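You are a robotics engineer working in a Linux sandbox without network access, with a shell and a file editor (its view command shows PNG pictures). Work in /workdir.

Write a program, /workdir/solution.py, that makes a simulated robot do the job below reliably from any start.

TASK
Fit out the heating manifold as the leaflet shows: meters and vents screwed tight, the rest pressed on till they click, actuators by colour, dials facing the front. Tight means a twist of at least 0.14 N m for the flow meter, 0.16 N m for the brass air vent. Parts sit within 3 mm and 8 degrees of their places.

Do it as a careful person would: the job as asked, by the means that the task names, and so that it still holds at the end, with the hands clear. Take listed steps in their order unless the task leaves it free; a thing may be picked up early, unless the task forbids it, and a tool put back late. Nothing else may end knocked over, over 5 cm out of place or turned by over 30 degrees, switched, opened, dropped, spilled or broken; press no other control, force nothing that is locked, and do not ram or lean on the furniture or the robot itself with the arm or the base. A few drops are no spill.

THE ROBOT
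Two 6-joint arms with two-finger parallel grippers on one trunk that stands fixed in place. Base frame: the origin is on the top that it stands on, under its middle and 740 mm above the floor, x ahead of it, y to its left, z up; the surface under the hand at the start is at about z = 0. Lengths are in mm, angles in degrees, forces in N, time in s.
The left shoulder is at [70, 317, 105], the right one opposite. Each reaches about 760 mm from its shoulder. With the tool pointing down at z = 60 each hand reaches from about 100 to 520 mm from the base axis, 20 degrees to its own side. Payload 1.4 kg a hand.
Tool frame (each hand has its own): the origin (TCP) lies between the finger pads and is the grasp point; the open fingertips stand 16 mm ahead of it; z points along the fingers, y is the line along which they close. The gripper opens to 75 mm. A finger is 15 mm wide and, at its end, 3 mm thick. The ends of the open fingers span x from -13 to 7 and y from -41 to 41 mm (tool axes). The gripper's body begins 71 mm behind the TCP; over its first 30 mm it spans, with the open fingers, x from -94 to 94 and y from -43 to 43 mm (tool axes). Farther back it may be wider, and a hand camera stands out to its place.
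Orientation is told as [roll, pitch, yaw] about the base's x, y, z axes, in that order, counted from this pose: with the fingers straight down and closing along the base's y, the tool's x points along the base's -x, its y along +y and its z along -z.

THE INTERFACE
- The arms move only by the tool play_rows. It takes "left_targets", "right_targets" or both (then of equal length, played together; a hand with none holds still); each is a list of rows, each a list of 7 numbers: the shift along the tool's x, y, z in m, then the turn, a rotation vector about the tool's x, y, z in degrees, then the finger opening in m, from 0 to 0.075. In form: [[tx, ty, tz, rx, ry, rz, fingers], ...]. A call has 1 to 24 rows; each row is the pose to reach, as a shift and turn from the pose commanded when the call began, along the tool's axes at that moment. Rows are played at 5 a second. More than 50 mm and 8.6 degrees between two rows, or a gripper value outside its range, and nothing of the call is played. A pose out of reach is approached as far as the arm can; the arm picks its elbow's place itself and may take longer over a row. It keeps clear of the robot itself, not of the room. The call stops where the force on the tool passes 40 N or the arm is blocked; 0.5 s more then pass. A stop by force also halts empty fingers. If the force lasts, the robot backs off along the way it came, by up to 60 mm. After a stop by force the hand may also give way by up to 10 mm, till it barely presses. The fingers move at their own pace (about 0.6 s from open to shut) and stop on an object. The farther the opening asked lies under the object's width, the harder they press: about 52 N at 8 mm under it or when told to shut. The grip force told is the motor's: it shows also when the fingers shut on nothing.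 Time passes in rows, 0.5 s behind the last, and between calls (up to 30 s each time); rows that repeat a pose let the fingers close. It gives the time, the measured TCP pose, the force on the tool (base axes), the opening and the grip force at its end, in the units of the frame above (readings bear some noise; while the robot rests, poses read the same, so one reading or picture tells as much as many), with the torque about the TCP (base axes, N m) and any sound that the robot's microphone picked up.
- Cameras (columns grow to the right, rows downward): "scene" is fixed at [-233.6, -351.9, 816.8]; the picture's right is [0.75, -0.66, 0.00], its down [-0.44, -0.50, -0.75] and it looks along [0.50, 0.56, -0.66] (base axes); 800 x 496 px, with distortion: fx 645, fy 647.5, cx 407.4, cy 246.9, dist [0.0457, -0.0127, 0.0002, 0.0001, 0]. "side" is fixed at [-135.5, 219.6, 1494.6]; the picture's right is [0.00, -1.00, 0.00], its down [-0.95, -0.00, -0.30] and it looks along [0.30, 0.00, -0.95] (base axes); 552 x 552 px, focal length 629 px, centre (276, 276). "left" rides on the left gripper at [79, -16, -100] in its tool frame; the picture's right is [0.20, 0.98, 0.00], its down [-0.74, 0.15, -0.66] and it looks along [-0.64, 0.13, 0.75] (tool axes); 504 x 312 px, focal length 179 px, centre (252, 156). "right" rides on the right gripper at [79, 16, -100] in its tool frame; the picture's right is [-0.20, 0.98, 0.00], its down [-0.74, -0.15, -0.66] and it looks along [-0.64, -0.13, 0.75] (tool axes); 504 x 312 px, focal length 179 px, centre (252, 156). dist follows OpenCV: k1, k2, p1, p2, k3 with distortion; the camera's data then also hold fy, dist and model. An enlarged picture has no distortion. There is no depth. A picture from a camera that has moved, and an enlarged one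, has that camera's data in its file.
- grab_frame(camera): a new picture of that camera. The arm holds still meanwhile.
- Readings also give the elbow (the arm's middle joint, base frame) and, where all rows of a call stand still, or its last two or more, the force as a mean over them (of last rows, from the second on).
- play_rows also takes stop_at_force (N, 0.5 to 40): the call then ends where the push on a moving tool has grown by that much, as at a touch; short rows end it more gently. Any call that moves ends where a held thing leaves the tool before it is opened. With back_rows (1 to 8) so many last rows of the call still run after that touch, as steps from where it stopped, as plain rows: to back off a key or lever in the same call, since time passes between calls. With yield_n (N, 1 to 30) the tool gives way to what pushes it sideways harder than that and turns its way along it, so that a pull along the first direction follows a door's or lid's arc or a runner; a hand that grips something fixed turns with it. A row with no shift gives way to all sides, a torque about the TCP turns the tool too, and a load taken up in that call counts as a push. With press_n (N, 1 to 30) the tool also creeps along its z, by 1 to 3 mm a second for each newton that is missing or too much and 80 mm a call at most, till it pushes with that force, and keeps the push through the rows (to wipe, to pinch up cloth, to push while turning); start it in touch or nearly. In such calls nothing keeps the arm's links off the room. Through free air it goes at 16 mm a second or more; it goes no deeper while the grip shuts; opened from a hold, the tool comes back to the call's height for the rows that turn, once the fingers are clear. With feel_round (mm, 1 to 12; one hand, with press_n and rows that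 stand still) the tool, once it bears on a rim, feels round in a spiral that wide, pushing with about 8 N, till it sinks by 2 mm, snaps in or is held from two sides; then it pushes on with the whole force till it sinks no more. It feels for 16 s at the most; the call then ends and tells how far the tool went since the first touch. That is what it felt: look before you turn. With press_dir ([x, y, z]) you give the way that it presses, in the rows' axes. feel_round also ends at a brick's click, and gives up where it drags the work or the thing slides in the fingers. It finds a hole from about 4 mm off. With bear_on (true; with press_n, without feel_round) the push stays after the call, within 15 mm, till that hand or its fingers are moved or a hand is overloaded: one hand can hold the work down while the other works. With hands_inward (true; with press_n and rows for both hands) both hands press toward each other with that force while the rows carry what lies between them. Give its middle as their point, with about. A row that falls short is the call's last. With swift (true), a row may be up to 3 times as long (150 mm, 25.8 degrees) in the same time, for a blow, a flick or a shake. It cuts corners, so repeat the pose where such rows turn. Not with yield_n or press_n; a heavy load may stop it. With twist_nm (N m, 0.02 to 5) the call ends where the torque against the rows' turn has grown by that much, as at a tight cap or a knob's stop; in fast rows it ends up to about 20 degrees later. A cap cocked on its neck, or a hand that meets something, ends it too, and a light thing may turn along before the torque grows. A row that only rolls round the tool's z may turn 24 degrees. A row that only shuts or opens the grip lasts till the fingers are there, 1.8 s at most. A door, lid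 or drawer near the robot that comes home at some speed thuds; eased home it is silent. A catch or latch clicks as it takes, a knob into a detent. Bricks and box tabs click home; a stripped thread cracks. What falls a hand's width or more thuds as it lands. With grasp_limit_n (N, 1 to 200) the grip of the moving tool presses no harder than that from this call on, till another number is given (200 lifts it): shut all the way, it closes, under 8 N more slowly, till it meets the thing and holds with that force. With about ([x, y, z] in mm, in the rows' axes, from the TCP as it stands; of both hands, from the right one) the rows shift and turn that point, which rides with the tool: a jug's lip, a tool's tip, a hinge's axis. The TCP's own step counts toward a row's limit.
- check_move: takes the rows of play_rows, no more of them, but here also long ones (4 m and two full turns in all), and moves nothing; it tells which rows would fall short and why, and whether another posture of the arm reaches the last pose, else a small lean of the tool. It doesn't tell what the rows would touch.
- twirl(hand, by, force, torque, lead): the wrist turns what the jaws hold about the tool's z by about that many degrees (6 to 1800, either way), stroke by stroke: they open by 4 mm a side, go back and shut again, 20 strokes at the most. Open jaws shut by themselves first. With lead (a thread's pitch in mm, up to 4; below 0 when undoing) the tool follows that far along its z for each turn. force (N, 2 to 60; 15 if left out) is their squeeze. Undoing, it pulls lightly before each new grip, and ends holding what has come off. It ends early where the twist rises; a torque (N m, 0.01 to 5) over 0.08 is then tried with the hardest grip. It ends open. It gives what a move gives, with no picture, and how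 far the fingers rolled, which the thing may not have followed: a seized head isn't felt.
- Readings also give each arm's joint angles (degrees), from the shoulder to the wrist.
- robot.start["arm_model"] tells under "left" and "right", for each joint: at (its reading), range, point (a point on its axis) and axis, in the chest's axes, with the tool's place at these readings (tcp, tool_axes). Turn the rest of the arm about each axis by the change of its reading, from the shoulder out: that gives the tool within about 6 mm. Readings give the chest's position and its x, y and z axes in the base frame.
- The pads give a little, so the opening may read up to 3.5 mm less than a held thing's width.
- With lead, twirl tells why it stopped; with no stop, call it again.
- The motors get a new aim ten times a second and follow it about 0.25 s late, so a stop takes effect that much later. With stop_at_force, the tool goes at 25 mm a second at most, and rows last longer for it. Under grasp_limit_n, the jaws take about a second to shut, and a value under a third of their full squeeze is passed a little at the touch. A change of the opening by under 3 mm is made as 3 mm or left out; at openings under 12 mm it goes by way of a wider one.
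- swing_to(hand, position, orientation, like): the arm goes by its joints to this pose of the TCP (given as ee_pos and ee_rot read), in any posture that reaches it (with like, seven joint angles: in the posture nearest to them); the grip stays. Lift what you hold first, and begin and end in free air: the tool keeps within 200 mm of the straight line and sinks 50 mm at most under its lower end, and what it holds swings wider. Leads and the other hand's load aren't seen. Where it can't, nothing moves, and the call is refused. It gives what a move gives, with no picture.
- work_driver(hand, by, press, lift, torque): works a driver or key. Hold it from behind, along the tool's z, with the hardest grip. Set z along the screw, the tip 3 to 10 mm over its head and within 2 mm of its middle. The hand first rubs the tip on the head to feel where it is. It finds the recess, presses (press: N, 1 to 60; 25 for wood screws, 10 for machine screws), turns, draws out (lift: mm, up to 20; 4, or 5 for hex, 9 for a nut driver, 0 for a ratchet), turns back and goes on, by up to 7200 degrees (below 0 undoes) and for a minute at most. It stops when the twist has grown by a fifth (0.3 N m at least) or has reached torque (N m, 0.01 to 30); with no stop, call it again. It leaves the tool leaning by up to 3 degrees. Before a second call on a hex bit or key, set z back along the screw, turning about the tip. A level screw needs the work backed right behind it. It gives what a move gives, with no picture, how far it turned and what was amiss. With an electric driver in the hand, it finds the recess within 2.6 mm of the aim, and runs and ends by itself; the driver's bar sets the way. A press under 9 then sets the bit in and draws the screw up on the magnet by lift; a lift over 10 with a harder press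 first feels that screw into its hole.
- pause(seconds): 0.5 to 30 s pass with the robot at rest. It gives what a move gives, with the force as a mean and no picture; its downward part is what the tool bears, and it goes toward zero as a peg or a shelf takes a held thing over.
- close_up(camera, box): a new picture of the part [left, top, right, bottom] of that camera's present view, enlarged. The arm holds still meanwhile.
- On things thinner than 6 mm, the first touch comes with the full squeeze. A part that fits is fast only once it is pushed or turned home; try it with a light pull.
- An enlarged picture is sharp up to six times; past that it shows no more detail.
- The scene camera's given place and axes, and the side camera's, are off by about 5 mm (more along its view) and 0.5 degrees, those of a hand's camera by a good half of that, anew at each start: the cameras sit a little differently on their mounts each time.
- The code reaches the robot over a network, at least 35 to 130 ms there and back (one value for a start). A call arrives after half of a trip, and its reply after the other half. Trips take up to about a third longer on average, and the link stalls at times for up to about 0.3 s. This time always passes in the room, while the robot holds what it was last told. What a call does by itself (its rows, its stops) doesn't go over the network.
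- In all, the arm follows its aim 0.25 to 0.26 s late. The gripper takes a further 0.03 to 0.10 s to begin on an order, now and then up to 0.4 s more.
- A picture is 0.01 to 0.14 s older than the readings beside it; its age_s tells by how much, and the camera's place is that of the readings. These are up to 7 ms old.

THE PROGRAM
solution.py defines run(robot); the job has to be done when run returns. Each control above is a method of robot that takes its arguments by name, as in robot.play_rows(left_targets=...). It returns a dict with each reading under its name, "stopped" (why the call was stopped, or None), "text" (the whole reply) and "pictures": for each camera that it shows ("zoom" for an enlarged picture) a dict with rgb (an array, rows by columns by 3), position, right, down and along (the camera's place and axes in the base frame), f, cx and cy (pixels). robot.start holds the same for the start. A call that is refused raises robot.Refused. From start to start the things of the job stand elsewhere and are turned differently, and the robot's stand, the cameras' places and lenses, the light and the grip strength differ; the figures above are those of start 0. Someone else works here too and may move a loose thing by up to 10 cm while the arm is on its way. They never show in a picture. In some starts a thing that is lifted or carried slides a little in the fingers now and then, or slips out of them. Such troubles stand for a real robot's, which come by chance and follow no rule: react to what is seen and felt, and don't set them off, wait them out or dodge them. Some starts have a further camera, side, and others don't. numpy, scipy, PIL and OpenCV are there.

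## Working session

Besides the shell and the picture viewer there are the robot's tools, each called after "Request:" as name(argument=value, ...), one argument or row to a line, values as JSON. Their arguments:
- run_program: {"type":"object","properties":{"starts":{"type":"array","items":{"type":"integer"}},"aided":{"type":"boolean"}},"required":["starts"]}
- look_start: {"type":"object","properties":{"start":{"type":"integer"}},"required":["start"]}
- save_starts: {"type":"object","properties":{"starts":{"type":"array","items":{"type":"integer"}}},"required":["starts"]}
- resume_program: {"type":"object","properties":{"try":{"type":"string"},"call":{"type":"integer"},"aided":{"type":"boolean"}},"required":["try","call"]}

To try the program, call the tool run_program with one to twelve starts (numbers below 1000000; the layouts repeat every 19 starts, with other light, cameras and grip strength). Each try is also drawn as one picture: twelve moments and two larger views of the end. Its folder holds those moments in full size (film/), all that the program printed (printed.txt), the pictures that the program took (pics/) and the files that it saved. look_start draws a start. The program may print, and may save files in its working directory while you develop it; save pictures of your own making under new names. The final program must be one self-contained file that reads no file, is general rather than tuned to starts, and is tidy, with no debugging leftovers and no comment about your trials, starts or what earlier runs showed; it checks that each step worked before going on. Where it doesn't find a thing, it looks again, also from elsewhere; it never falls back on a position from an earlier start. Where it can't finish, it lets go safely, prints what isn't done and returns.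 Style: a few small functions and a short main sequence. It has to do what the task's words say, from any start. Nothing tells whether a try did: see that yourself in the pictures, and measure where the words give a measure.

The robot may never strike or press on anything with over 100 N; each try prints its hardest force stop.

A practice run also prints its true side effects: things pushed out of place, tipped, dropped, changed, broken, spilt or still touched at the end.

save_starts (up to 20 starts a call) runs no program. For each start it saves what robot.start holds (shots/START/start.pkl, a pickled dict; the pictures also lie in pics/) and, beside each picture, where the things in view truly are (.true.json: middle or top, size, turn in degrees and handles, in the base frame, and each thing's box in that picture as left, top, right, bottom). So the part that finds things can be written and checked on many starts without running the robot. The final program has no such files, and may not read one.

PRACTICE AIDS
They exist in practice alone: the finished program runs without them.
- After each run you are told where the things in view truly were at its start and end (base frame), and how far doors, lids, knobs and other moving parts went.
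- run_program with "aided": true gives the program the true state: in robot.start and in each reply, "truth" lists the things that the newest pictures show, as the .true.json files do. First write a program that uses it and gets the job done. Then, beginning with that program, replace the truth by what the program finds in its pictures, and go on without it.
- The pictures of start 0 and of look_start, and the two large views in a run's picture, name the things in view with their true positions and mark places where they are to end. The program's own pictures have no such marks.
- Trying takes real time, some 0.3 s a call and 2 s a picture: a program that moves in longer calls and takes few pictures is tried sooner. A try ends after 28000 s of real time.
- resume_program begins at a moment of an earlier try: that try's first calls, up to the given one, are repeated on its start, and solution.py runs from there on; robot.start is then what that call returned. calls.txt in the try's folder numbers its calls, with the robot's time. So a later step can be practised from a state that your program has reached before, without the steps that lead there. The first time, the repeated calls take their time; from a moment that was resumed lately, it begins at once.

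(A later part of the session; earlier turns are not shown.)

```bash
cd /workdir; cat src/c_sight.py src/d_arm.py
```

```text
from b_shape import *
# ---------------------------------------------------------------- fitting shapes to pictures


class View:
    """A picture with its camera's pose."""

    def __init__(self, picture, T):
        self.rgb, self.T, self.f = picture["rgb"], T, picture["f"]
        self.centre, self.gripper = np.array([picture["cx"], picture["cy"]]), []
        if picture.get("dist") is not None:
            lens, plain = (np.array([[self.f, 0, picture["cx"]], [0, fy, picture["cy"]], [0, 0, 1]])
                           for fy in (picture.get("fy", self.f), self.f))
            self.rgb = cv2.undistort(self.rgb, lens, np.array(picture["dist"], float), None, plain)
        self.size = np.array(self.rgb.shape[1::-1])
        self.smooth, self.toned = cv2.GaussianBlur(self.rgb.astype(np.float32), (0, 0), 0.8), {}

    def tones(self, blur):
        if blur not in self.toned:
            self.toned[blur] = tone(cv2.GaussianBlur(self.smooth, (0, 0), blur / 1.5))
        return self.toned[blur]

    def pixels(self, in_camera):
        return in_camera[..., :2] / np.maximum(in_camera[..., 2:], 1e-3) * self.f + self.centre

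    def project(self, points):
        return self.pixels(apply(inv(self.T), points))

    def shows(self, pixels, border=3):
        return ((pixels > border) & (pixels < self.size - border)).all(-1)

    def unhidden(self, things):
        """A picture that is 1 but for 0 where the things or the gripper are."""
        mask = np.ones(self.rgb.shape[:2], np.float32)
        for thing in (*things, *self.gripper):
            for points in (apply(inv(self.T) @ thing.T, solid.points) for solid in thing.solids):
                points[:, 2] = np.maximum(points[:, 2], 5)
                cv2.fillConvexPoly(mask, cv2.convexHull(self.pixels(points).astype(np.int32)), 0)
        return cv2.erode(mask, np.ones((5, 5)))

    def worth(self, points, things):
        """How well a sheet of points is seen: 1 from straight above at 250 mm."""
        in_camera = apply(inv(self.T), points)
        pixels, distance = self.pixels(in_camera), norm(in_camera, axis=-1)
        seen = sample(self.unhidden(things), pixels) * self.shows(pixels) * (in_camera[..., 2] > 20)
        return seen * steepness(self.T[2, 3] - points[..., 2], distance)


def steepness(height, distance):
    return np.minimum(250 / distance, 1.2) ** 2 * (np.maximum(height, 0) / distance) ** 3


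def camera_pose(picture):
    return pose(np.array([picture["right"], picture["down"], picture["along"]]).T, picture["position"])


def sample(image, pixels):
    pixels = (pixels - 0.5).astype(np.float32)
    return cv2.remap(image, pixels[..., 0], pixels[..., 1], cv2.INTER_LINEAR, borderMode=cv2.BORDER_REPLICATE)


def tone(rgb):
    """Log colour in which brightness counts less than hue."""
    log = np.log(np.asarray(rgb, np.float32) + 6)
    return log - 0.65 * log.mean(-1, keepdims=True)


TONES = {paint: tone(rgb) for paint, rgb in PAINTS.items()}


def passes(body, eye, rays):
    gap = body.middle - eye
    along = rays @ gap
    return np.nonzero((gap @ gap - along ** 2 < body.radius ** 2) & (along > -body.radius))[0]


def cast(things, eye, points):
    """The first solid on each ray from the eye through the points (or None), and its distance."""
    first, depth = np.full(len(points), None), np.full(len(points), np.inf)
    directions = unit(points - eye)
    for thing in things:
        start, rays = apply(inv(thing.T), eye), directions @ thing.T[:3, :3]
        near = passes(thing, start, rays)
        for solid in thing.solids if len(near) else ():
            k = near[passes(solid, start, rays[near])]
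            if len(k):
                rate = rays[k] @ solid.planes[:, :3].T + 1e-12
                reach = -(solid.planes[:, :3] @ start + solid.planes[:, 3]) / rate
                enter = np.where(rate < 0, reach, 0).max(1)
                hit = (enter < np.where(rate >= 0, reach, np.inf).min(1)) & (enter < depth[k])
                first[k[hit]], depth[k[hit]] = solid, enter[hit]
    return first, depth


def silhouette(solid, eye, step):
    """Points along a solid's outline, and their outward normals."""
    front, back = (faces @ np.r_[eye, 1] > 0 for faces in solid.edge_faces)
    a, b = (solid.points[ends[front != back]] for ends in solid.edge_ends)
    lengths = norm(np.cross(b - a, unit(a - eye)), axis=1)
    marks = np.arange(step / 2, lengths.sum(), step)
    k = np.searchsorted(np.cumsum(lengths), marks)
    points = b[k] + (a - b)[k] * ((np.cumsum(lengths)[k] - marks) / lengths[k])[:, None]
    normals = unit(np.cross((b - a)[k], points - eye))
    return points, normals * np.sign(((points - solid.middle) * normals).sum(1))[:, None]


def outline(thing, eye, step, others=()):
    """A thing's visible edges, in its own frame: points, normals and the change of tone across them."""
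    solids = [s for s in thing.solids if s.paint != "steel"]
    pieces = [silhouette(s, apply(inv(thing.T), eye), step) for s in solids]
    points, normals = (np.vstack(column) for column in zip(*pieces))
    owner = np.repeat(solids, [len(p) for p, _ in pieces])
    scene = [thing, *others]
    inner, _ = cast(scene, eye, apply(thing.T, points - 0.15 * normals))
    outer, depth = cast(scene, eye, apply(thing.T, points + 0.7 * normals))
    _, cover = cast(others, eye, apply(thing.T, points + 2 * normals))
    contrast = np.array([TONES[a.paint] - TONES[b.paint if b else "table"] for a, b in zip(owner, outer)])
    mirrors = np.array([solid.paint == "mirror" for solid in owner])
    keep = (inner == owner) & (contrast.any(1) | mirrors) & (cover > norm(apply(thing.T, points) - eye, axis=1) + 3)
    return points[keep], normals[keep], (unit(contrast) * np.where(mirrors, 0.4, 1)[:, None])[keep]


def along_contrast(change, contrast):
    """How much of a change of tone is the expected one; as far as that is unsure, any change counts."""
    return (change * contrast).sum(-1) + (1 - norm(contrast, axis=-1)) * norm(change, axis=-1)


def edge_offsets(view, pixels, across, contrast, reach):
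    """How far along `across` the picture's edge lies from each pixel, and how strong it is."""
    steps = np.arange(-reach - 1.5, reach + 1.6, 0.5)
    line = pixels[:, None] + across[:, None] * steps[:, None]
    profile = sum(sample(view.smooth, line + across[:, None, ::-1] * (k, -k)) for k in (-1.5, 0, 1.5)) / 3
    a, b, steps = profile[:, :-4], profile[:, 4:], steps[2:-2]
    change = (a - b) / ((a + b) / 2 + 12 + 0.15 * (a + b).mean(-1, keepdims=True))
    strength = along_contrast(change - 0.65 * change.mean(-1, keepdims=True), contrast[:, None])
    peak = (strength * np.exp(-0.5 * (steps / reach) ** 2))[:, 1:-1].argmax(1) + 1
    before, best, after = (strength[np.arange(len(peak)), peak + k] for k in (-1, 0, 1))
    fine = 0.5 * (before - after) / np.minimum(before - 2 * best + after, -1e-6)
    return steps[peak] + 0.5 * np.clip(fine, -1, 1), np.maximum(best, 0)


def rate_poses(view, thing, poses, blur, others=(), step=4):
    """How well each of some poses near the thing's own puts its outline on the picture's edges."""
    points, normals, contrast = outline(thing, view.T[:3, 3], step, others)
    if len(points) < 5:
        return np.zeros(len(poses))
    spread = normals * blur / view.f * norm(apply(thing.T, points) - view.T[:3, 3], axis=1, keepdims=True)
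    image, scores = view.tones(blur), []
    for batch in np.array_split(inv(view.T) @ poses, len(poses) // 300 + 1):
        inner, outer = (view.pixels((points + k * spread) @ batch[:, :3, :3].transpose(0, 2, 1) + batch[:, None, :3, 3])
                        for k in (-1, 1))
        change = along_contrast(sample(image, inner) - sample(image, outer), contrast)
        scores.append((np.tanh(change / 0.3) * view.shows(inner)).mean(1))
    return np.concatenate(scores)


def edge_terms(view, T, edges, reach):
    """For the edge points in a view: slope by the pose, offset, trust and tolerance (pixels)."""
    to_camera = inv(view.T) @ T
    seen = view.shows(view.pixels(apply(to_camera, edges[0])))
    if seen.sum() < 5:
        return np.zeros((0, 9))
    points, normals, contrast = (column[seen] for column in edges)
    pixels = view.pixels(apply(to_camera, points))
    across = (view.pixels(apply(to_camera, points + 0.1 * normals)) - pixels) / 0.1
    gain = norm(across, axis=1, keepdims=True)
    reach = max(1.5, reach * np.median(gain))
    offset, strength = edge_offsets(view, pixels, across / gain, contrast, reach)
    slope = np.c_[normals, np.radians(np.cross(points, normals))] * gain
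    return np.c_[slope, offset, np.clip(strength / 0.08, 0, 1), np.full(len(offset), max(0.7, reach / 4))]


def refine(views, thing, reaches, spread, others=(), axes=np.eye(4), step=2):
    """Moves a thing's outline onto the edges in the views, seeking ever less far (reaches, mm).

    spread is how far the thing may be off along and about the axes. Gives its pose and the share of
    its outline that lies on an edge.
    """
    turn = axes[:3, :3].T @ thing.T[:3, :3]
    loose = np.block([[turn, np.radians(turn @ np.cross(np.eye(3), thing.middle).T)], [0 * turn, turn]])
    fitted, prior = Thing(thing.solids, thing.T), loose.T @ np.diag(1.0 / np.square(spread)) @ loose
    for reach in reaches:
        eyes = {tuple(view.T[:3, 3]) for view in views}
        edges = {eye: outline(fitted, np.array(eye), step, others) for eye in eyes}
        terms = np.vstack([edge_terms(view, fitted.T, edges[tuple(view.T[:3, 3])], reach) for view in views])
        if len(terms) < 12:
            return thing.T, 0.0
        slope, (offset, trust, tolerance) = terms[:, :6], terms[:, 6:].T
        back, move = to_twist(inv(fitted.T) @ thing.T), np.zeros(6)
        for power in (0.3, 1, 1, 1, 1, 1):
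            weight = 0.1 * trust / tolerance ** 2 / (1 + ((offset - slope @ move) / tolerance) ** 2) ** power
            move = np.linalg.solve(slope.T @ (slope * weight[:, None]) + prior, slope.T @ (weight * offset) + prior @ back)
        fitted.T = fitted.T @ from_twist(move)
    return fitted.T, np.mean((abs(offset - slope @ move) < 1.5) & (trust > 0.6))
from c_sight import *
# ---------------------------------------------------------------- the arms

DOWN = pose(np.diag([-1.0, 1, -1]))
LOWEST, HIGHEST = np.array([[-148, -88, 2, -88, 2, -118], [173, 118, 175, 88, 178, 118]])
STIFFNESS = np.array([80, 80, 80, 10, 10, 10]) * 1000.0
ERROR_SPREAD = np.array([15, 15, 15, 2, 2, 0.01] + [3] * 6 + [2, 2, 2, 0.3, 0.3, 0.3])
PARKED = np.array([0, -30, 85, 80, 90, 0.0])
WRIST = np.array([(0, 0, 0, 48), (55, 0, -74, 38)], float)
FOREARM = np.array([(x, 0, 55, 42) for x in (0, 50, 100, 150, 200)], float)
POSTS = [Thing([Solid("dark", points)], np.eye(4)) for points in (
    lathe([(57, 0), (57, 57)], sides=12), np.r_[lathe([(47, 0)], sides=12), lathe([(47, 700)], shift(-235), 12)],
    *(lathe([(50, 0), (50, 140)], shift(60, y), 12) for y in (-300, 300)))]
STAND = POSTS + [block((-48, 48), (-116, 116), (0, 55), shift(60, y)) for y in (-300, 300)]


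class Setback(Exception):
    """A step did not work out and has to be tried anew."""


def links(side, q):
    """The frames of an arm's links and its tool, seen from its foot; side is 1 right and -1 left."""
    q = np.moveaxis(q, -1, 0)
    frames = [shift(z=105) @ rz(side * q[0])]
    for joint in (shift(20) @ ry(q[1]), shift(z=264) @ ry(q[2] - 90), shift(245, 0, 60) @ ry(q[3] - 90),
                  shift(z=-74) @ rx(side * (90 - q[4])), rz(-side * q[5]), shift(-44, 0, -166.3) @ DOWN):
        frames.append(frames[-1] @ joint)
    return frames


def solve_joints(side, T):
    """The joint angles that put the tool at T, seen from the arm's foot; NaN where it is too far."""
    x, y, z = np.moveaxis(apply(T, (-44, 0, -166.3)), -1, 0)
    azimuth = np.arctan2(y, x)
    M = rz(-np.degrees(azimuth)) @ T @ DOWN
    pitch, roll, yaw = (np.arctan2(M[..., 0, 2], M[..., 2, 2]), np.arcsin(np.clip(M[..., 1, 2], -1, 1)),
                        np.arctan2(M[..., 1, 0], M[..., 1, 1]))
    out, up = np.hypot(x, y) - 20 + 74 * np.sin(pitch), z - 105 + 74 * np.cos(pitch)
    bend = (out ** 2 + up ** 2 - 264 ** 2 - 252.24 ** 2) / (2 * 264 * 252.24)
    bend = np.arccos(np.where(abs(bend) < 1, bend, np.nan))
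    shoulder = np.arctan2(out, up) - np.arctan2(252.24 * np.sin(bend), 264 + 252.24 * np.cos(bend))
    elbow = bend + np.radians(13.76)
    wrist = (pitch - shoulder - elbow) % (2 * np.pi) - np.pi
    return np.degrees(np.stack([side * azimuth, shoulder, elbow, wrist, np.pi / 2 + side * roll, -side * yaw], -1))


def outreach(q):
    """How far the wrist is ahead of the arm's upright axis, where the arm can't be steered by poses."""
    shoulder, elbow, wrist = np.moveaxis(np.radians(np.cumsum(q[..., 1:4], -1)), -1, 0)
    return 20 + 264 * np.sin(shoulder) + 245 * np.sin(elbow) - 60 * np.cos(elbow) + 74 * np.sin(wrist)


def reserve(q):
    """How far a posture keeps from the joints' limits, the stretched elbow and the aligned wrist."""
    room = np.minimum(q - LOWEST - (0, 0, 22, 0, 8, 0), HIGHEST - q - (0, 0, 0, 0, 8, 0)).min(-1)
    return np.nan_to_num(np.minimum(room, outreach(q) / 4 - 10), nan=-99)


def between(A, B, mm=30, degrees=7):
    """Evenly spaced poses after A up to B."""
    twist = to_twist(inv(A) @ B)
    count = int(np.ceil(max(norm(twist[:3]) / mm, norm(twist[3:]) / degrees, 1)))
    return np.array([A @ from_twist(twist * k / count) for k in range(1, count + 1)])


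class Arm:
    """One arm, whose poses are true ones.

    `error` holds how its foot, joints and camera differ from the readings, `local` what a close look
    has added to that, and `lead` how far its joints have to be aimed past their goal.
    """

    def __init__(self, robot, name, sounds):
        self.robot, self.name, self.sounds, self.side = robot, name, sounds, 1 if name == "right" else -1
        self.foot = shift(60, -300 * self.side)
        self.error, self.local, self.lead = np.zeros(18), np.eye(4), np.zeros(6)
        self.held = self.hold = self.grasp = self.taken_at = self.way_out = None
        self.opening = 75.0
        self.take(robot.start)
        self.aim = self.q.copy()
        self.lens = robot.start["pictures"][name]
        self.mount = inv(self.as_read(self.q)) @ camera_pose(self.lens)

    def take(self, reply):
        turn = Rotation.from_euler("xyz", reply[self.name + "_ee_rot"], degrees=True).as_matrix()
        fine = solve_joints(self.side, inv(self.foot) @ pose(turn, reply[self.name + "_ee_pos"]) @ DOWN)
        rough = np.delete(reply[self.name + "_joint angles"], 2)
        self.q = fine if abs(fine - rough).max() < 2 else rough
        self.reply, self.width = reply, reply[self.name + "_width"]
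        if self.held:
            self.held.T = self.tool() @ self.hold

    def call(self, control, **arguments):
        try:
            reply = getattr(self.robot, control)(**arguments)
        except self.robot.Refused as refusal:
            raise Setback(refusal)
        self.sounds += re.findall("snap|pop", "".join(re.findall("heard.*", reply["text"])))
        return reply

    def clicked(self):
        """Whether the part in work has been heard to snap on, and not to pop off since."""
        return self.sounds[-1:] == ["snap"]

    def as_read(self, q):
        return self.foot @ links(self.side, q)[-1]

    def base(self):
        return self.local @ self.foot @ from_twist(self.error[:6])

    def tool(self, q=None):
        return self.base() @ links(self.side, (self.q if q is None else q) + self.error[6:12])[-1]

    def camera(self, q=None):
        return self.tool(q) @ self.mount @ from_twist(self.error[12:])

    def joints(self, T):
        """The joint readings at a true tool pose."""
        return solve_joints(self.side, inv(self.base()) @ T) - self.error[6:12]

    def reaching(self, T, pivot=(0, 0, 0)):
        """Like joints, but the tool leans outward a little about a point of it where the wrist would pass its limit."""
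        q, lean = self.joints(T), 0
        axes = pose(at=apply(T, pivot)) @ rz(self.side * np.nan_to_num(q[..., 0]))
        upright = inv(axes) @ T
        for _ in range(3):
            lean = np.clip(lean + 0.8 * (np.nan_to_num(q[..., 3]) - HIGHEST[3] + 4), 0, 10)
            q = self.joints(axes @ ry(-lean) @ upright)
        return q

    def hand(self, opening):
        return np.r_[finger_balls(opening), HAND, [(*self.mount[:3, 3], 19)]]

    def balls(self, q, opening, load=np.zeros((0, 4))):
        """Balls that fill the forearm, the wrist, the hand and its load in some postures."""
        frames = [self.base() @ F for F in links(self.side, q + self.error[6:12])]
        return np.concatenate([balls_at(frames[2], FOREARM), balls_at(frames[3], WRIST),
                               balls_at(frames[6], np.r_[self.hand(opening), load])], -2)

    def self_gaps(self, q, opening):
        """How far the hand keeps from the stand and the upper arm, by the readings, in some postures."""
        frames = [self.foot @ F for F in links(self.side, q)]
        hand = self.hand(opening)
        x, y, z = np.moveaxis(apply(inv(frames[1]) @ frames[6], hand[:, :3]), -1, 0)
        from_arm = np.sqrt(x ** 2 + y ** 2 + (z - np.clip(z, 0, 264)) ** 2) - hand[:, 3] - 43
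        return np.minimum(from_arm.min(1), clearance(STAND, balls_at(frames[6], hand), 25))

    def hull(self, q):
        """The room that the arm takes in a posture."""
        balls = np.r_[self.balls(q, 75), [(*apply(self.foot, (0, 0, 105)), 50)]]
        corners = balls[:, None, :3] + balls[:, None, 3:] * box((-1, 1), (-1, 1), (-1, 1))
        return Thing([Solid("dark", corners.reshape(-1, 3))], np.eye(4))

    def gripper(self):
        return Thing(gripper_solids(self.width), self.tool())

    def spaced(self, postures, mm=40, degrees=7.5):
        """These postures, the first one left out, with others between them where they lie far apart."""
        steps = []
        for a, b in zip(postures, postures[1:]):
            poses = self.as_read(np.linspace(a, b, 9))
            moves = np.array([to_twist(T) for T in inv(poses[:-1]) @ poses[1:]])
            count = 8 * max(norm(moves[:, :3], axis=1).max() / mm, norm(moves[:, 3:], axis=1).max() / degrees)
            steps += list(np.linspace(a, b, int(count) + 2)[1:])
        return np.array(steps)

    def play(self, postures, opening=None, **options):
        """Goes through postures with the joints moving evenly; tells whether a stop that was asked for came."""
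        if not np.isfinite(postures).all():
            raise Setback("a pose is out of reach")
        self.opening = self.opening if opening is None else opening
        steps = self.spaced([self.aim, *np.clip(postures, LOWEST + 0.5, HIGHEST - 0.5)])
        for batch in np.split(steps, range(24, len(steps), 24)):
            twists = [to_twist(T) for T in inv(self.as_read(self.aim)) @ self.as_read(batch)]
            rows = [[*twist[:3] / 1000, *twist[3:], self.opening / 1000] for twist in twists]
            self.take(self.call("play_rows", **{self.name + "_targets": rows}, **options))
            self.aim, reply = batch[-1], self.reply
            if reply["stopped"] or "out of reach" in reply["text"]:
                self.rest()
                if "torque grew" in str(reply["stopped"]):
                    return True
                raise Setback(reply["stopped"] or "a pose is out of reach")
        return False

    def rest(self):
        """Makes the commanded pose the one that the arm stands at, if need be after backing off."""
        for _ in range(4):
            try:
                self.take(self.call("swing_to", hand=self.name, position=self.reply[self.name + "_ee_pos"],
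                                    orientation=self.reply[self.name + "_ee_rot"]))
                break
            except Setback:
                self.take(self.call("play_rows", **{self.name + "_targets": [[0, 0, -0.012, 0, 0, 0, self.opening / 1000]]}))
        self.aim, self.lead = self.q.copy(), np.zeros(6)

    def point(self):
        """The point in the tool's frame that matters most: the held part's foot, or the fingers' ends."""
        return self.hold[:3, 3] if self.held else np.array([0, 0, 10.0])

    def follow(self, poses, **options):
        return self.play(self.reaching(poses, self.point()) + self.lead, **options)

    def line(self, T, mm=15, **options):
        """Moves the tool straight to T."""
        return self.follow(between(self.tool(self.aim - self.lead), T, mm), **options)

    def settle(self, T, start, within):
        """Learns the lead with which the tool arrives at T when it comes from start."""
        for gain, slack in ((1, 1), (0.7, 1), (0.6, 1.3), (0.5, 1.8), (0.4, 2.5)):
            self.follow(np.r_[between(self.tool(self.aim - self.lead), start, 6), [start]])
            self.line(T, 3)
            miss = apply(T, self.point()) - apply(self.tool(), self.point())
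            log("   miss", miss)  # DBG
            if norm(miss * (1, 1, 0.4)) < within * slack:
                return
            if norm(miss) > 20:
                raise Setback("the hand is held up")
            self.lead = self.lead + gain * (self.reaching(T, self.point()) - self.q)

    def strain(self, force):
        """The lead with which the tool pushes straight down with a force."""
        heights = apply(self.tool(self.q + np.r_[np.eye(6), -np.eye(6)] / 2), self.point())[:, 2]
        return np.degrees(np.degrees(heights[6:] - heights[:6]) * force / STIFFNESS)

    def grip(self, opening, force=200):
        self.play([self.aim], opening, grasp_limit_n=force)

    def withdraw(self):
        """Takes the hand out of a tight place the way that it came."""
        way_out, self.way_out = self.way_out, None
        if way_out is not None:
            self.line(way_out, 6)

    def view(self, picture):
        view = View(picture, self.camera())
        view.gripper = [self.gripper()]
        return view

    def look(self):
        return self.view(self.call("grab_frame", camera=self.name)["pictures"][self.name])

    def zoom(self, points, margin=10):
        """An enlarged view of those of the points that are in sight."""
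        whole = self.view(self.lens)
        pixels = whole.project(points)
        pixels = pixels[whole.shows(pixels)]
        if not len(pixels):
            return self.look()
        low, high = pixels.min(0) - margin, pixels.max(0) + margin
        size = whole.size * np.clip(((high - low) / whole.size).max(), 1 / 6, 1)
        corner = np.clip((low + high - size) / 2, 0, whole.size - size)
        box = [int(v) for v in (*corner, *(corner + size))]
        return self.view(self.call("close_up", camera=self.name, box=box)["pictures"]["zoom"])
```

```bash
cd /workdir; cat src/e_bench.py src/g_plan.py
```

```text
from d_arm import *
# ---------------------------------------------------------------- the bench

RNG = np.random.default_rng(0)
KIT = ([("meter", None)] * 4 + [("collar", None)] * 4 + [("vent", None)] * 2 + [("actuator", c) for c in ZONES]
       + [("handle", "red"), ("handle", "blue")] + [("dial", None)] * 2)
LANDMARKS = box((0, 90), (-160, -40, 80, 220), (50, 120))


class Part(Thing):
    """A part of the kit. Its pose is None while its place is unknown."""

    def __init__(self, kind, colour):
        super().__init__(part_solids(kind, colour))
        self.kind, self.colour, self.balls = kind, colour, filling(self.solids)
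        self.lifted_solids = part_solids("collar in the air") if kind == "collar" else self.solids
        self.bulk = np.array([0, 0, 51.0]) if kind == "dial" else self.middle
        self.seated = self.fitted = self.doubted = False
        self.name = f"{colour} {kind}" if colour else kind


class Bench:
    """All that is known of the workplace."""

    def __init__(self, robot):
        self.robot, self.sounds = robot, []
        self.arms = [Arm(robot, name, self.sounds) for name in ("left", "right")]
        self.manifold, self.parts = Thing(bar_solids(0) + bar_solids(1)), [Part(*entry) for entry in KIT]
        self.table = block((-200, 900), (-1200, 1200), (-60, -5))
        self.leaflet, self.rack = Thing(LEAFLET), Thing(RACK)
        self.walls, self.unexplored, self.views, self.bad_poses = [], [], [], []

    def visible(self, *but):
        return [t for t in (self.manifold, self.leaflet, self.rack, *self.parts) if t.T is not None and t not in but]

    def obstacles(self, arm, but=None, parked=True):
        return [self.table, *self.walls, *self.unexplored, *self.visible(but),
                *(other.hull(PARKED if parked else other.q) for other in self.arms if other is not arm)]

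    def overview(self):
        picture = self.robot.grab_frame(camera="scene")["pictures"]["scene"]
        return View(picture, camera_pose(picture))

    def travel(self, arm, goal):
        """Takes an arm to a posture through free air."""
        if not np.isfinite(goal).all():
            raise Setback("a pose is out of reach")
        arm.withdraw()
        for other in self.arms:
            if other is not arm and norm(other.aim - PARKED) > 1 and norm(goal - PARKED) > 1:
                self.park(other)
        arm.local, arm.lead = np.eye(4), np.zeros(6)
        things, start, rise = self.obstacles(arm, arm.held, False), arm.aim, np.array([0, -1, 0, 0, 0, 0])
        routes = [[start + a * rise, (start + goal + (a + b) * rise) / 2, goal + b * rise]
                  for a, b in sorted(product((0, 10, 22, 36), repeat=2), key=sum)]
        best = (-np.inf,)
        for k in range(300):
            route = routes[k] if k < len(routes) else best[2] + RNG.normal(0, 12, (3, 6)) * (RNG.random((3, 1)) < 0.5)
            route = np.clip(route, np.minimum(LOWEST + 3, np.minimum(start, goal)), np.maximum(HIGHEST - 3, goal))
            best = max(best, (*route_margins(arm, things, [start, *route, goal]), route), key=lambda b: b[0])
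            if best[0] > -4:
                break
        log("   route", k, *best[:2]) if k > 15 else 0  # DBG
        if best[1] < -3:
            raise Setback("there is no free way")
        arm.play([*np.repeat(best[2], (2, 1, 2), 0), goal, goal, goal])

    def park(self, arm):
        self.travel(arm, PARKED)

    def lookouts(self, arm):
        """Postures high above the bench from which the hand camera looks down on it."""
        q = RNG.uniform((-95, -45, 25, -20, 40, -108), (95, 60, 150, 83, 140, 108), (80000, 6))
        cameras = arm.camera(q)
        q = q[(cameras[:, 2, 2] < -0.2) & (cameras[:, 2, 3] > 200) & (cameras[:, 2, 3] < 400)][:8000]
        gaps = clearance(self.obstacles(arm), arm.balls(q, 75), 30)
        return q[(gaps >= 30) & (arm.self_gaps(q, 75) > 20) & (reserve(q) > 2)]


def route_margins(arm, things, route):
    """How much more room a route has than it should have, and than it must have; its ends may be tight."""
    path = np.r_[[route[0]], arm.spaced(route, 20, 6)]
    load = balls_at(arm.hold, arm.held.balls) if arm.held else np.zeros((0, 4))
    gaps = np.min([clearance(things, arm.balls(path, arm.opening, load), 30),
                   arm.self_gaps(path, arm.opening) + 6, outreach(path) - 30], 0)
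    gone = np.r_[0, np.cumsum(norm(np.diff(arm.tool(path)[:, :3, 3], axis=0), axis=1))]
    from_ends = np.array([gone, gone[-1] - gone])
    should, must = (gaps - np.minimum((np.minimum(gaps[[0, -1]], least)[:, None] + 0.15 * from_ends).min(0), most)
                    for least, most in ((30, 28), (3, 10)))
    return should.min() + np.minimum(should, 0).mean(), must.min()


def in_sight(arm, postures, points):
    """How far the camera is from each point in each posture; endless where the point is out of the picture or behind the hand."""
    whole = arm.view(arm.lens)
    in_camera = apply(inv(arm.camera(postures)), points)
    pixels = whole.pixels(in_camera)
    u, v = np.moveaxis(pixels - whole.centre, -1, 0)
    free = whole.shows(pixels, 25) & (in_camera[..., 2] > 50) & (v < np.maximum(-40, 0.75 * abs(u) - 85))
    return np.where(free, norm(in_camera, axis=-1), np.inf)


def unlike(postures, q):
    return norm((postures - q) * (1, 1.5, 1, 1, 1, 0.5), axis=1)


def find_manifold(bench):
    view, manifold, best = bench.overview(), bench.manifold, (-1, None)
    for middle in range(-375, 376, 150):
        manifold.T = shift(290, middle)
        x, y, yaw = grid(range(210, 380, 5), range(middle - 75, middle + 75, 5), range(-12, 13, 3))
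        poses = shift(x, y) @ rz(yaw)
        scores = rate_poses(view, manifold, poses, 1.5, step=6)
        best = max(best, (scores.max(), poses[scores.argmax()]), key=lambda b: b[0])
    manifold.T = best[1]
    T, _ = refine([view], manifold, [6, 4, 3], [10, 10, 0.5, 0.05, 0.05, 3])
    manifold.T = shift(*T[:2, 3]) @ rz(heading(T[:3, 0]))
    bench.walls = [block(*sides, manifold.T) for sides in (
        ((430, 900), (-1500, 900), (0, 900)), ((-900, 900), (670, 1100), (0, 900)), ((0, 900), (-1500, -550), (-90, 55)))]
    bench.unexplored = [block((-900, 900), (-1500, 1500), (-500, 160)), block((200, 900), (-1500, 20), (-500, 270), manifold.T)]
    log("manifold", round(best[0], 2), round(_, 2), manifold.T[:2, 3])  # DBG
    return view


def sight_manifold(bench, view, doubt):
    """The camera's pose as the manifold in a view tells it, or None; the view's own may be `doubt` degrees off."""
    seen = Thing(bench.manifold.solids, bench.manifold.T)
    angles = np.arange(-doubt, doubt + 0.1, 1)
    a, b, c = grid(angles, angles, angles[::3])
    poses = view.T @ rx(a) @ ry(b) @ rz(c) @ inv(view.T) @ seen.T
    seen.T = poses[rate_poses(view, seen, poses, 3, view.gripper).argmax()]
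    T, support = refine([view], seen, [12, 10, 8, 6, 4, 3, 2], [30] * 3 + [6] * 3, view.gripper, step=4)
    log("  sight", round(support, 2), to_twist(inv(view.T) @ bench.manifold.T @ inv(T) @ view.T))  # DBG
    return bench.manifold.T @ inv(T) @ view.T if support > 0.45 else None


def fit_error(arm, postures, cameras, points):
    """Sets the arm's error so that its camera is at the poses found."""
    goal = apply(inv(cameras), points)

    def misfit(error):
        arm.error = error
        now = apply(inv(arm.camera(postures)), points)
        return np.r_[(unit(now) - unit(goal)).ravel() * 200, error / ERROR_SPREAD]

    arm.error = least_squares(misfit, arm.error, loss="soft_l1", x_scale=ERROR_SPREAD).x
    log("  fit", np.sqrt((misfit(arm.error)[:-18].reshape(len(postures), -1) ** 2).mean(1)).round(2))  # DBG


def calibrate(bench, arm, count=10):
    """Looks at the manifold from postures that differ widely, to learn how the arm differs from its readings."""
    points, pool = apply(bench.manifold.T, LANDMARKS), bench.lookouts(arm)
    worth = np.minimum(250 / in_sight(arm, pool, points), 1).mean(1)
    pool, worth = pool[worth > 0.5 * worth.max()], worth[worth > 0.5 * worth.max()]
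    looks, postures, cameras, novelty = [], [], [], np.full(len(pool), 300.0)
    while len(postures) < count and len(looks) < 2 * count:
        q = pool[(novelty * worth).argmax()]
        novelty = np.minimum(novelty, unlike(pool, q))
        with suppress(Setback):
            bench.travel(arm, q)
        looks.append((arm.look(), arm.q))
        camera = sight_manifold(bench, looks[-1][0], 12 if len(postures) < 3 else 6)
        if camera is not None:
            postures.append(arm.q)
            cameras.append(camera)
            fit_error(arm, np.array(postures), np.array(cameras), points)
    bench.park(arm)
    for view, q in looks:
        view.T, view.gripper[0].T = arm.camera(q), arm.tool(q)
        bench.views.append(view)
    return len(postures) >= count // 2
from f_find import *
# ---------------------------------------------------------------- planning

EASY, BACK = 6, 40
THREADED = ("meter", "vent")
# How far above its seat a part meets each edge that it has to pass.
EDGES = dict(meter=[7.5], vent=[7.5], collar=[73, 37.5], actuator=[12.4], handle=[10], dial=[24.3])


class Grasp:
    """A way to hold a part: the tool's pose in the part's frame, the width there, and how much it is avoided."""

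    def __init__(self, tool, width, cost=0):
        self.tool, self.width, self.cost = tool, width, cost
        self.steep, self.by_wall = tool[2, 2] < -0.93, width < 8


def across(width, height, ahead, pitches, turn=np.eye(4), cost=0):
    """Grasps of the point at a height on a part's axis, which lies so far ahead of the TCP."""
    return [Grasp(shift(z=height) @ turn @ ry(-pitch) @ DOWN @ shift(z=-ahead), width, cost) for pitch in pitches]


STEEP, FLAT = (0, 8, -15, 15, -30, 30, 45), (60, 75, 90, 110, 130, -50, -70, -90, -110, -130)
GRASPS = dict(
    meter=across(19, 57, 0, STEEP) + across(19, 48, 8, FLAT),
    vent=across(34, 44, 0, STEEP) + across(32, 33, 3, FLAT),
    collar=across(33, 11, 9, STEEP) + across(33, 11, 4, FLAT) + across(33, 17, 11, (*STEEP, 51), cost=3)
    + [grasp for side, lean in product((-1, 1), (0, 14, 28))
       for grasp in across(5, 22, 8, (0, 12, -12), shift(1.5, 13.6 * side) @ rx(-lean * side), cost=2 + lean / 20)],
    actuator=across(42, 40, 0, STEEP) + across(42, 40, 5, FLAT) + across(42, 42, 10, STEEP, cost=3),
    handle=across(18, 10, 8, STEEP) + across(60, 15, 10, (68, *FLAT), rz(90))
    + across(16, 8, 10, STEEP, rx(90)) + across(16, 8, 10, STEEP, rx(90) @ rz(180)),
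    dial=across(14, 55, 0, STEEP, rz(90)) + across(40, 51, 6, STEEP)
    + [grasp for angle in (0, -25, 25, -50, 50, 130, 155, 180, 205, 230)
       for grasp in across(40, 51, 11.5, FLAT[:5], rx(angle), cost=abs(angle) > 0)])


def spins(part):
    """The turns about its axis that leave a part the same."""
    return rz(np.arange(0, 360, 180 if part.kind in ("handle", "dial") else 15))


def lift_of(part, T):
    """How far a part has to rise straight up to get clear; 0 on the table, which it leaves along the tool."""
    return EDGES[part.kind][0] + 25 if T[2, 3] > 75 else 25 * racked(T)


def way_eases(bench, arm, part, T, openings, ways):
    """The least gap (mm) or joint reserve (degrees) at tool poses and on the ways (poses, openings) from them."""
    reach, things = reserve(arm.joints(T)), bench.obstacles(arm, part)
    ease = np.where(T[..., 2, 2] < 0.1, np.minimum(reach + 1, 12), -99)
    for way, openings in [(T, openings), *ways]:
        for opening in np.unique(openings):
            k = (ease > -3) & (openings == opening)
            q = arm.reaching(way[k])
            room, q = reserve(q) + 6, np.nan_to_num(q)
            ease[k] = np.min([ease[k], room, clearance(things, arm.balls(q, opening), 12), arm.self_gaps(q, opening) - 5], 0)
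    for bad in bench.bad_poses:
        ease = ease - 3 * (norm(((T - bad) * (2, 2, 2, 0.04)).reshape(*T.shape[:-2], 16), axis=-1) < 1.4)
    return np.where(ease > -3, np.minimum(ease, 8 + ease / 10) + np.minimum(reach, 30) / 30, -99)


def eases(bench, arm, part, poses, grasps, lifted=True):
    """How freely an arm takes or leaves a part, by pose, grasp and spin."""
    T = np.asarray(poses)[:, None, None] @ spins(part) @ np.array([grasp.tool for grasp in grasps])[:, None]
    widths, costs = np.array([(grasp.width, grasp.cost) for grasp in grasps]).T[..., None]
    lift = lift_of(part, poses[0])
    openings = opening_for(widths, poses[0])
    ways = [(T @ shift(z=-k * max(BACK, lift - 15)), openings) for k in (0.5, 1)]
    ways += [(shift(z=k * lift) @ T, widths) for k in (0.4, 0.7, 1) if lift and lifted]
    return way_eases(bench, arm, part, T, openings, ways) - costs - T[..., 2, 2]


def opening_for(width, T):
    return np.minimum(width + (10 if T[2, 3] > 75 else 14), 75)


def roomy_opening(bench, arm, part, grasp, T):
    """The opening that leaves the fingers as much room round a part as they have beside them."""
    q, things = arm.reaching(T @ shift(z=np.array([0, -12, -24]))), bench.obstacles(arm, part)
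    openings = np.minimum(opening_for(grasp.width, part.T) + np.array([0, 4, 8, 12]) * (not grasp.by_wall), 75)
    rooms = [min((opening - grasp.width) / 2, clearance(things, balls_at(arm.tool(q), finger_balls(opening))).min() + 1)
             for opening in openings]
    return openings[np.argmax(rooms)]


def pick_ease(bench, part, T):
    return max(eases(bench, arm, part, [T], GRASPS[part.kind]).max() for arm in bench.arms)


def free_poses(bench, part):
    """Poses at free places of the table in which a part can be left for a while."""
    points = cells(bench, 15, 8).reshape(-1, 3)
    room = clearance([*bench.visible(part), *bench.walls, *STAND], np.insert(points, 3, 0, axis=1)[:, None], 110)
    room = np.where((room > 45) & (points[:, 0] > 110), room, -1e3)
    for bad in bench.bad_poses:
        room[norm(points - bad[:3, 3], axis=1) < 70] -= 60
    left, right = (norm(points - arm.foot[:3, 3], axis=1) for arm in bench.arms)
    poses = []
    for off in (abs(left - 400), abs(right - 400), abs(left - 290), abs(right - 290), *[np.maximum(left, right)] * 2):
        place = points[(room - 0.4 * off).argmax()]
        room = np.where(norm(points - place, axis=1) < 100, -1e3, room)
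        poses += [shift(*place[:2]) @ rz(yaw) @ rest for rest in rests(part)[:1 + (part.kind in ("collar", "actuator"))]
                  for yaw in ([0] if all_round(part, rest) else range(0, 360, 30))]
    return np.array(poses)


def route(bench, part, seat, grasps, takes):
    """The first move on a part's easiest way to its seat: ease, arm, grasp and the part's next pose.

    `takes` tells how easily each arm gets each grasp now. Where no grasp serves at both ends, the part
    is left on the table and taken anew, twice at the most.
    """
    every = grasps + [grasp for grasp in GRASPS[part.kind] if grasp not in grasps]
    goals = seat @ rz(np.arange(0, 180, 15)) if part.kind == "dial" else seat[None]
    puts = np.array([eases(bench, arm, part, goals, every) for arm in bench.arms])
    if part.kind in THREADED:
        puts = np.min([np.roll(puts, k, -1) for k in range(4)], 0)
    puts -= np.array([1.5 * (not grasp.steep) + 99 * grasp.by_wall for grasp in every])[:, None]
    onward = puts
    if np.minimum(takes, onward.max((1, 3))[:, :len(grasps)]).max() < EASY:
        spots = free_poses(bench, part)
        stays = np.array([eases(bench, arm, part, spots, every) for arm in bench.arms])
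        worth = puts.max((1, 3))
        for _ in range(2):
            spot_worth = np.minimum(stays.max(3), worth[:, None]).max((0, 2)) - 2
            relays = np.minimum(stays, spot_worth[:, None, None]) + stays / 100
            worth = np.maximum(worth, relays.max((1, 3)))
        goals, onward = np.r_[goals, spots], np.concatenate([onward, relays], 1)
    onward, takes = onward[:, :, :len(grasps)], takes[:, None, :, None]
    total = np.minimum(takes, onward) + (takes + onward) / 20
    arm, goal, grasp, spin = np.unravel_index(total.argmax(), total.shape)
    return total.max(), bench.arms[arm], grasps[grasp], goals[goal] @ spins(part)[spin]


def plan_pick(bench, part, seat):
    """The ease of a part's way to its seat, and the arm, the grasp and the tool's pose for its first pick."""
    grasps = GRASPS[part.kind]
    takes = np.array([eases(bench, arm, part, [part.T], grasps)[0] for arm in bench.arms])
    ease, arm, grasp, _ = route(bench, part, seat, grasps, takes.max(2))
    spin = takes[bench.arms.index(arm), grasps.index(grasp)].argmax()
    return ease, arm, grasp, part.T @ spins(part)[spin] @ grasp.tool


def plan_drag(bench, part):
    """How shut fingers set on a hemmed-in part draw it into the open: ease, arm, the tool's pose and the shift."""
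    top = apply(part.T, part.bulk)
    top[2] = part.corners()[:, 2].max() - 5 * (part.kind == "collar" and all_round(part, part.T))
    azimuth, lean, roll = grid(range(0, 360, 20), (0, 12, 24, 36, 48), range(0, 360, 20))
    T = shift(*top) @ rz(azimuth) @ ry(-lean) @ rz(roll - azimuth) @ DOWN @ shift(z=-16)
    starts = {arm: way_eases(bench, arm, part, T, 0, [(T @ shift(z=-BACK), 0)]) - lean / 30 for arm in bench.arms}
    things, best = [*bench.visible(part), *bench.walls, *STAND], (-99, None, None, None)
    for direction, length in product(range(0, 360, 20), (35, 65, 105)):
        path = shift(*np.outer(apply(rz(direction), (length, 0, 0)), np.linspace(0, 1, 8)))
        gaps = clearance(things, balls_at(path @ part.T, part.balls), 8)
        if gaps.min() > min(gaps[0], 3) - 2 and gaps[-1] >= 8:
            after = pick_ease(bench, part, path[-1] @ part.T) - 1
            for arm, start in starts.items() if after > best[0] else ():
                k = np.argsort(-start)[:60]
                ease = np.minimum(start[k], way_eases(bench, arm, part, path[-1] @ T[k], 0, [(S @ T[k], 0) for S in path[2:-1:2]]))
                worth = min(ease.max(), after) + after / 10 + gaps.mean() / 4 - length / 70 - 2
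                best = max(best, (worth, arm, T[k[ease.argmax()]], path[-1]), key=lambda b: b[0])
    return best
```

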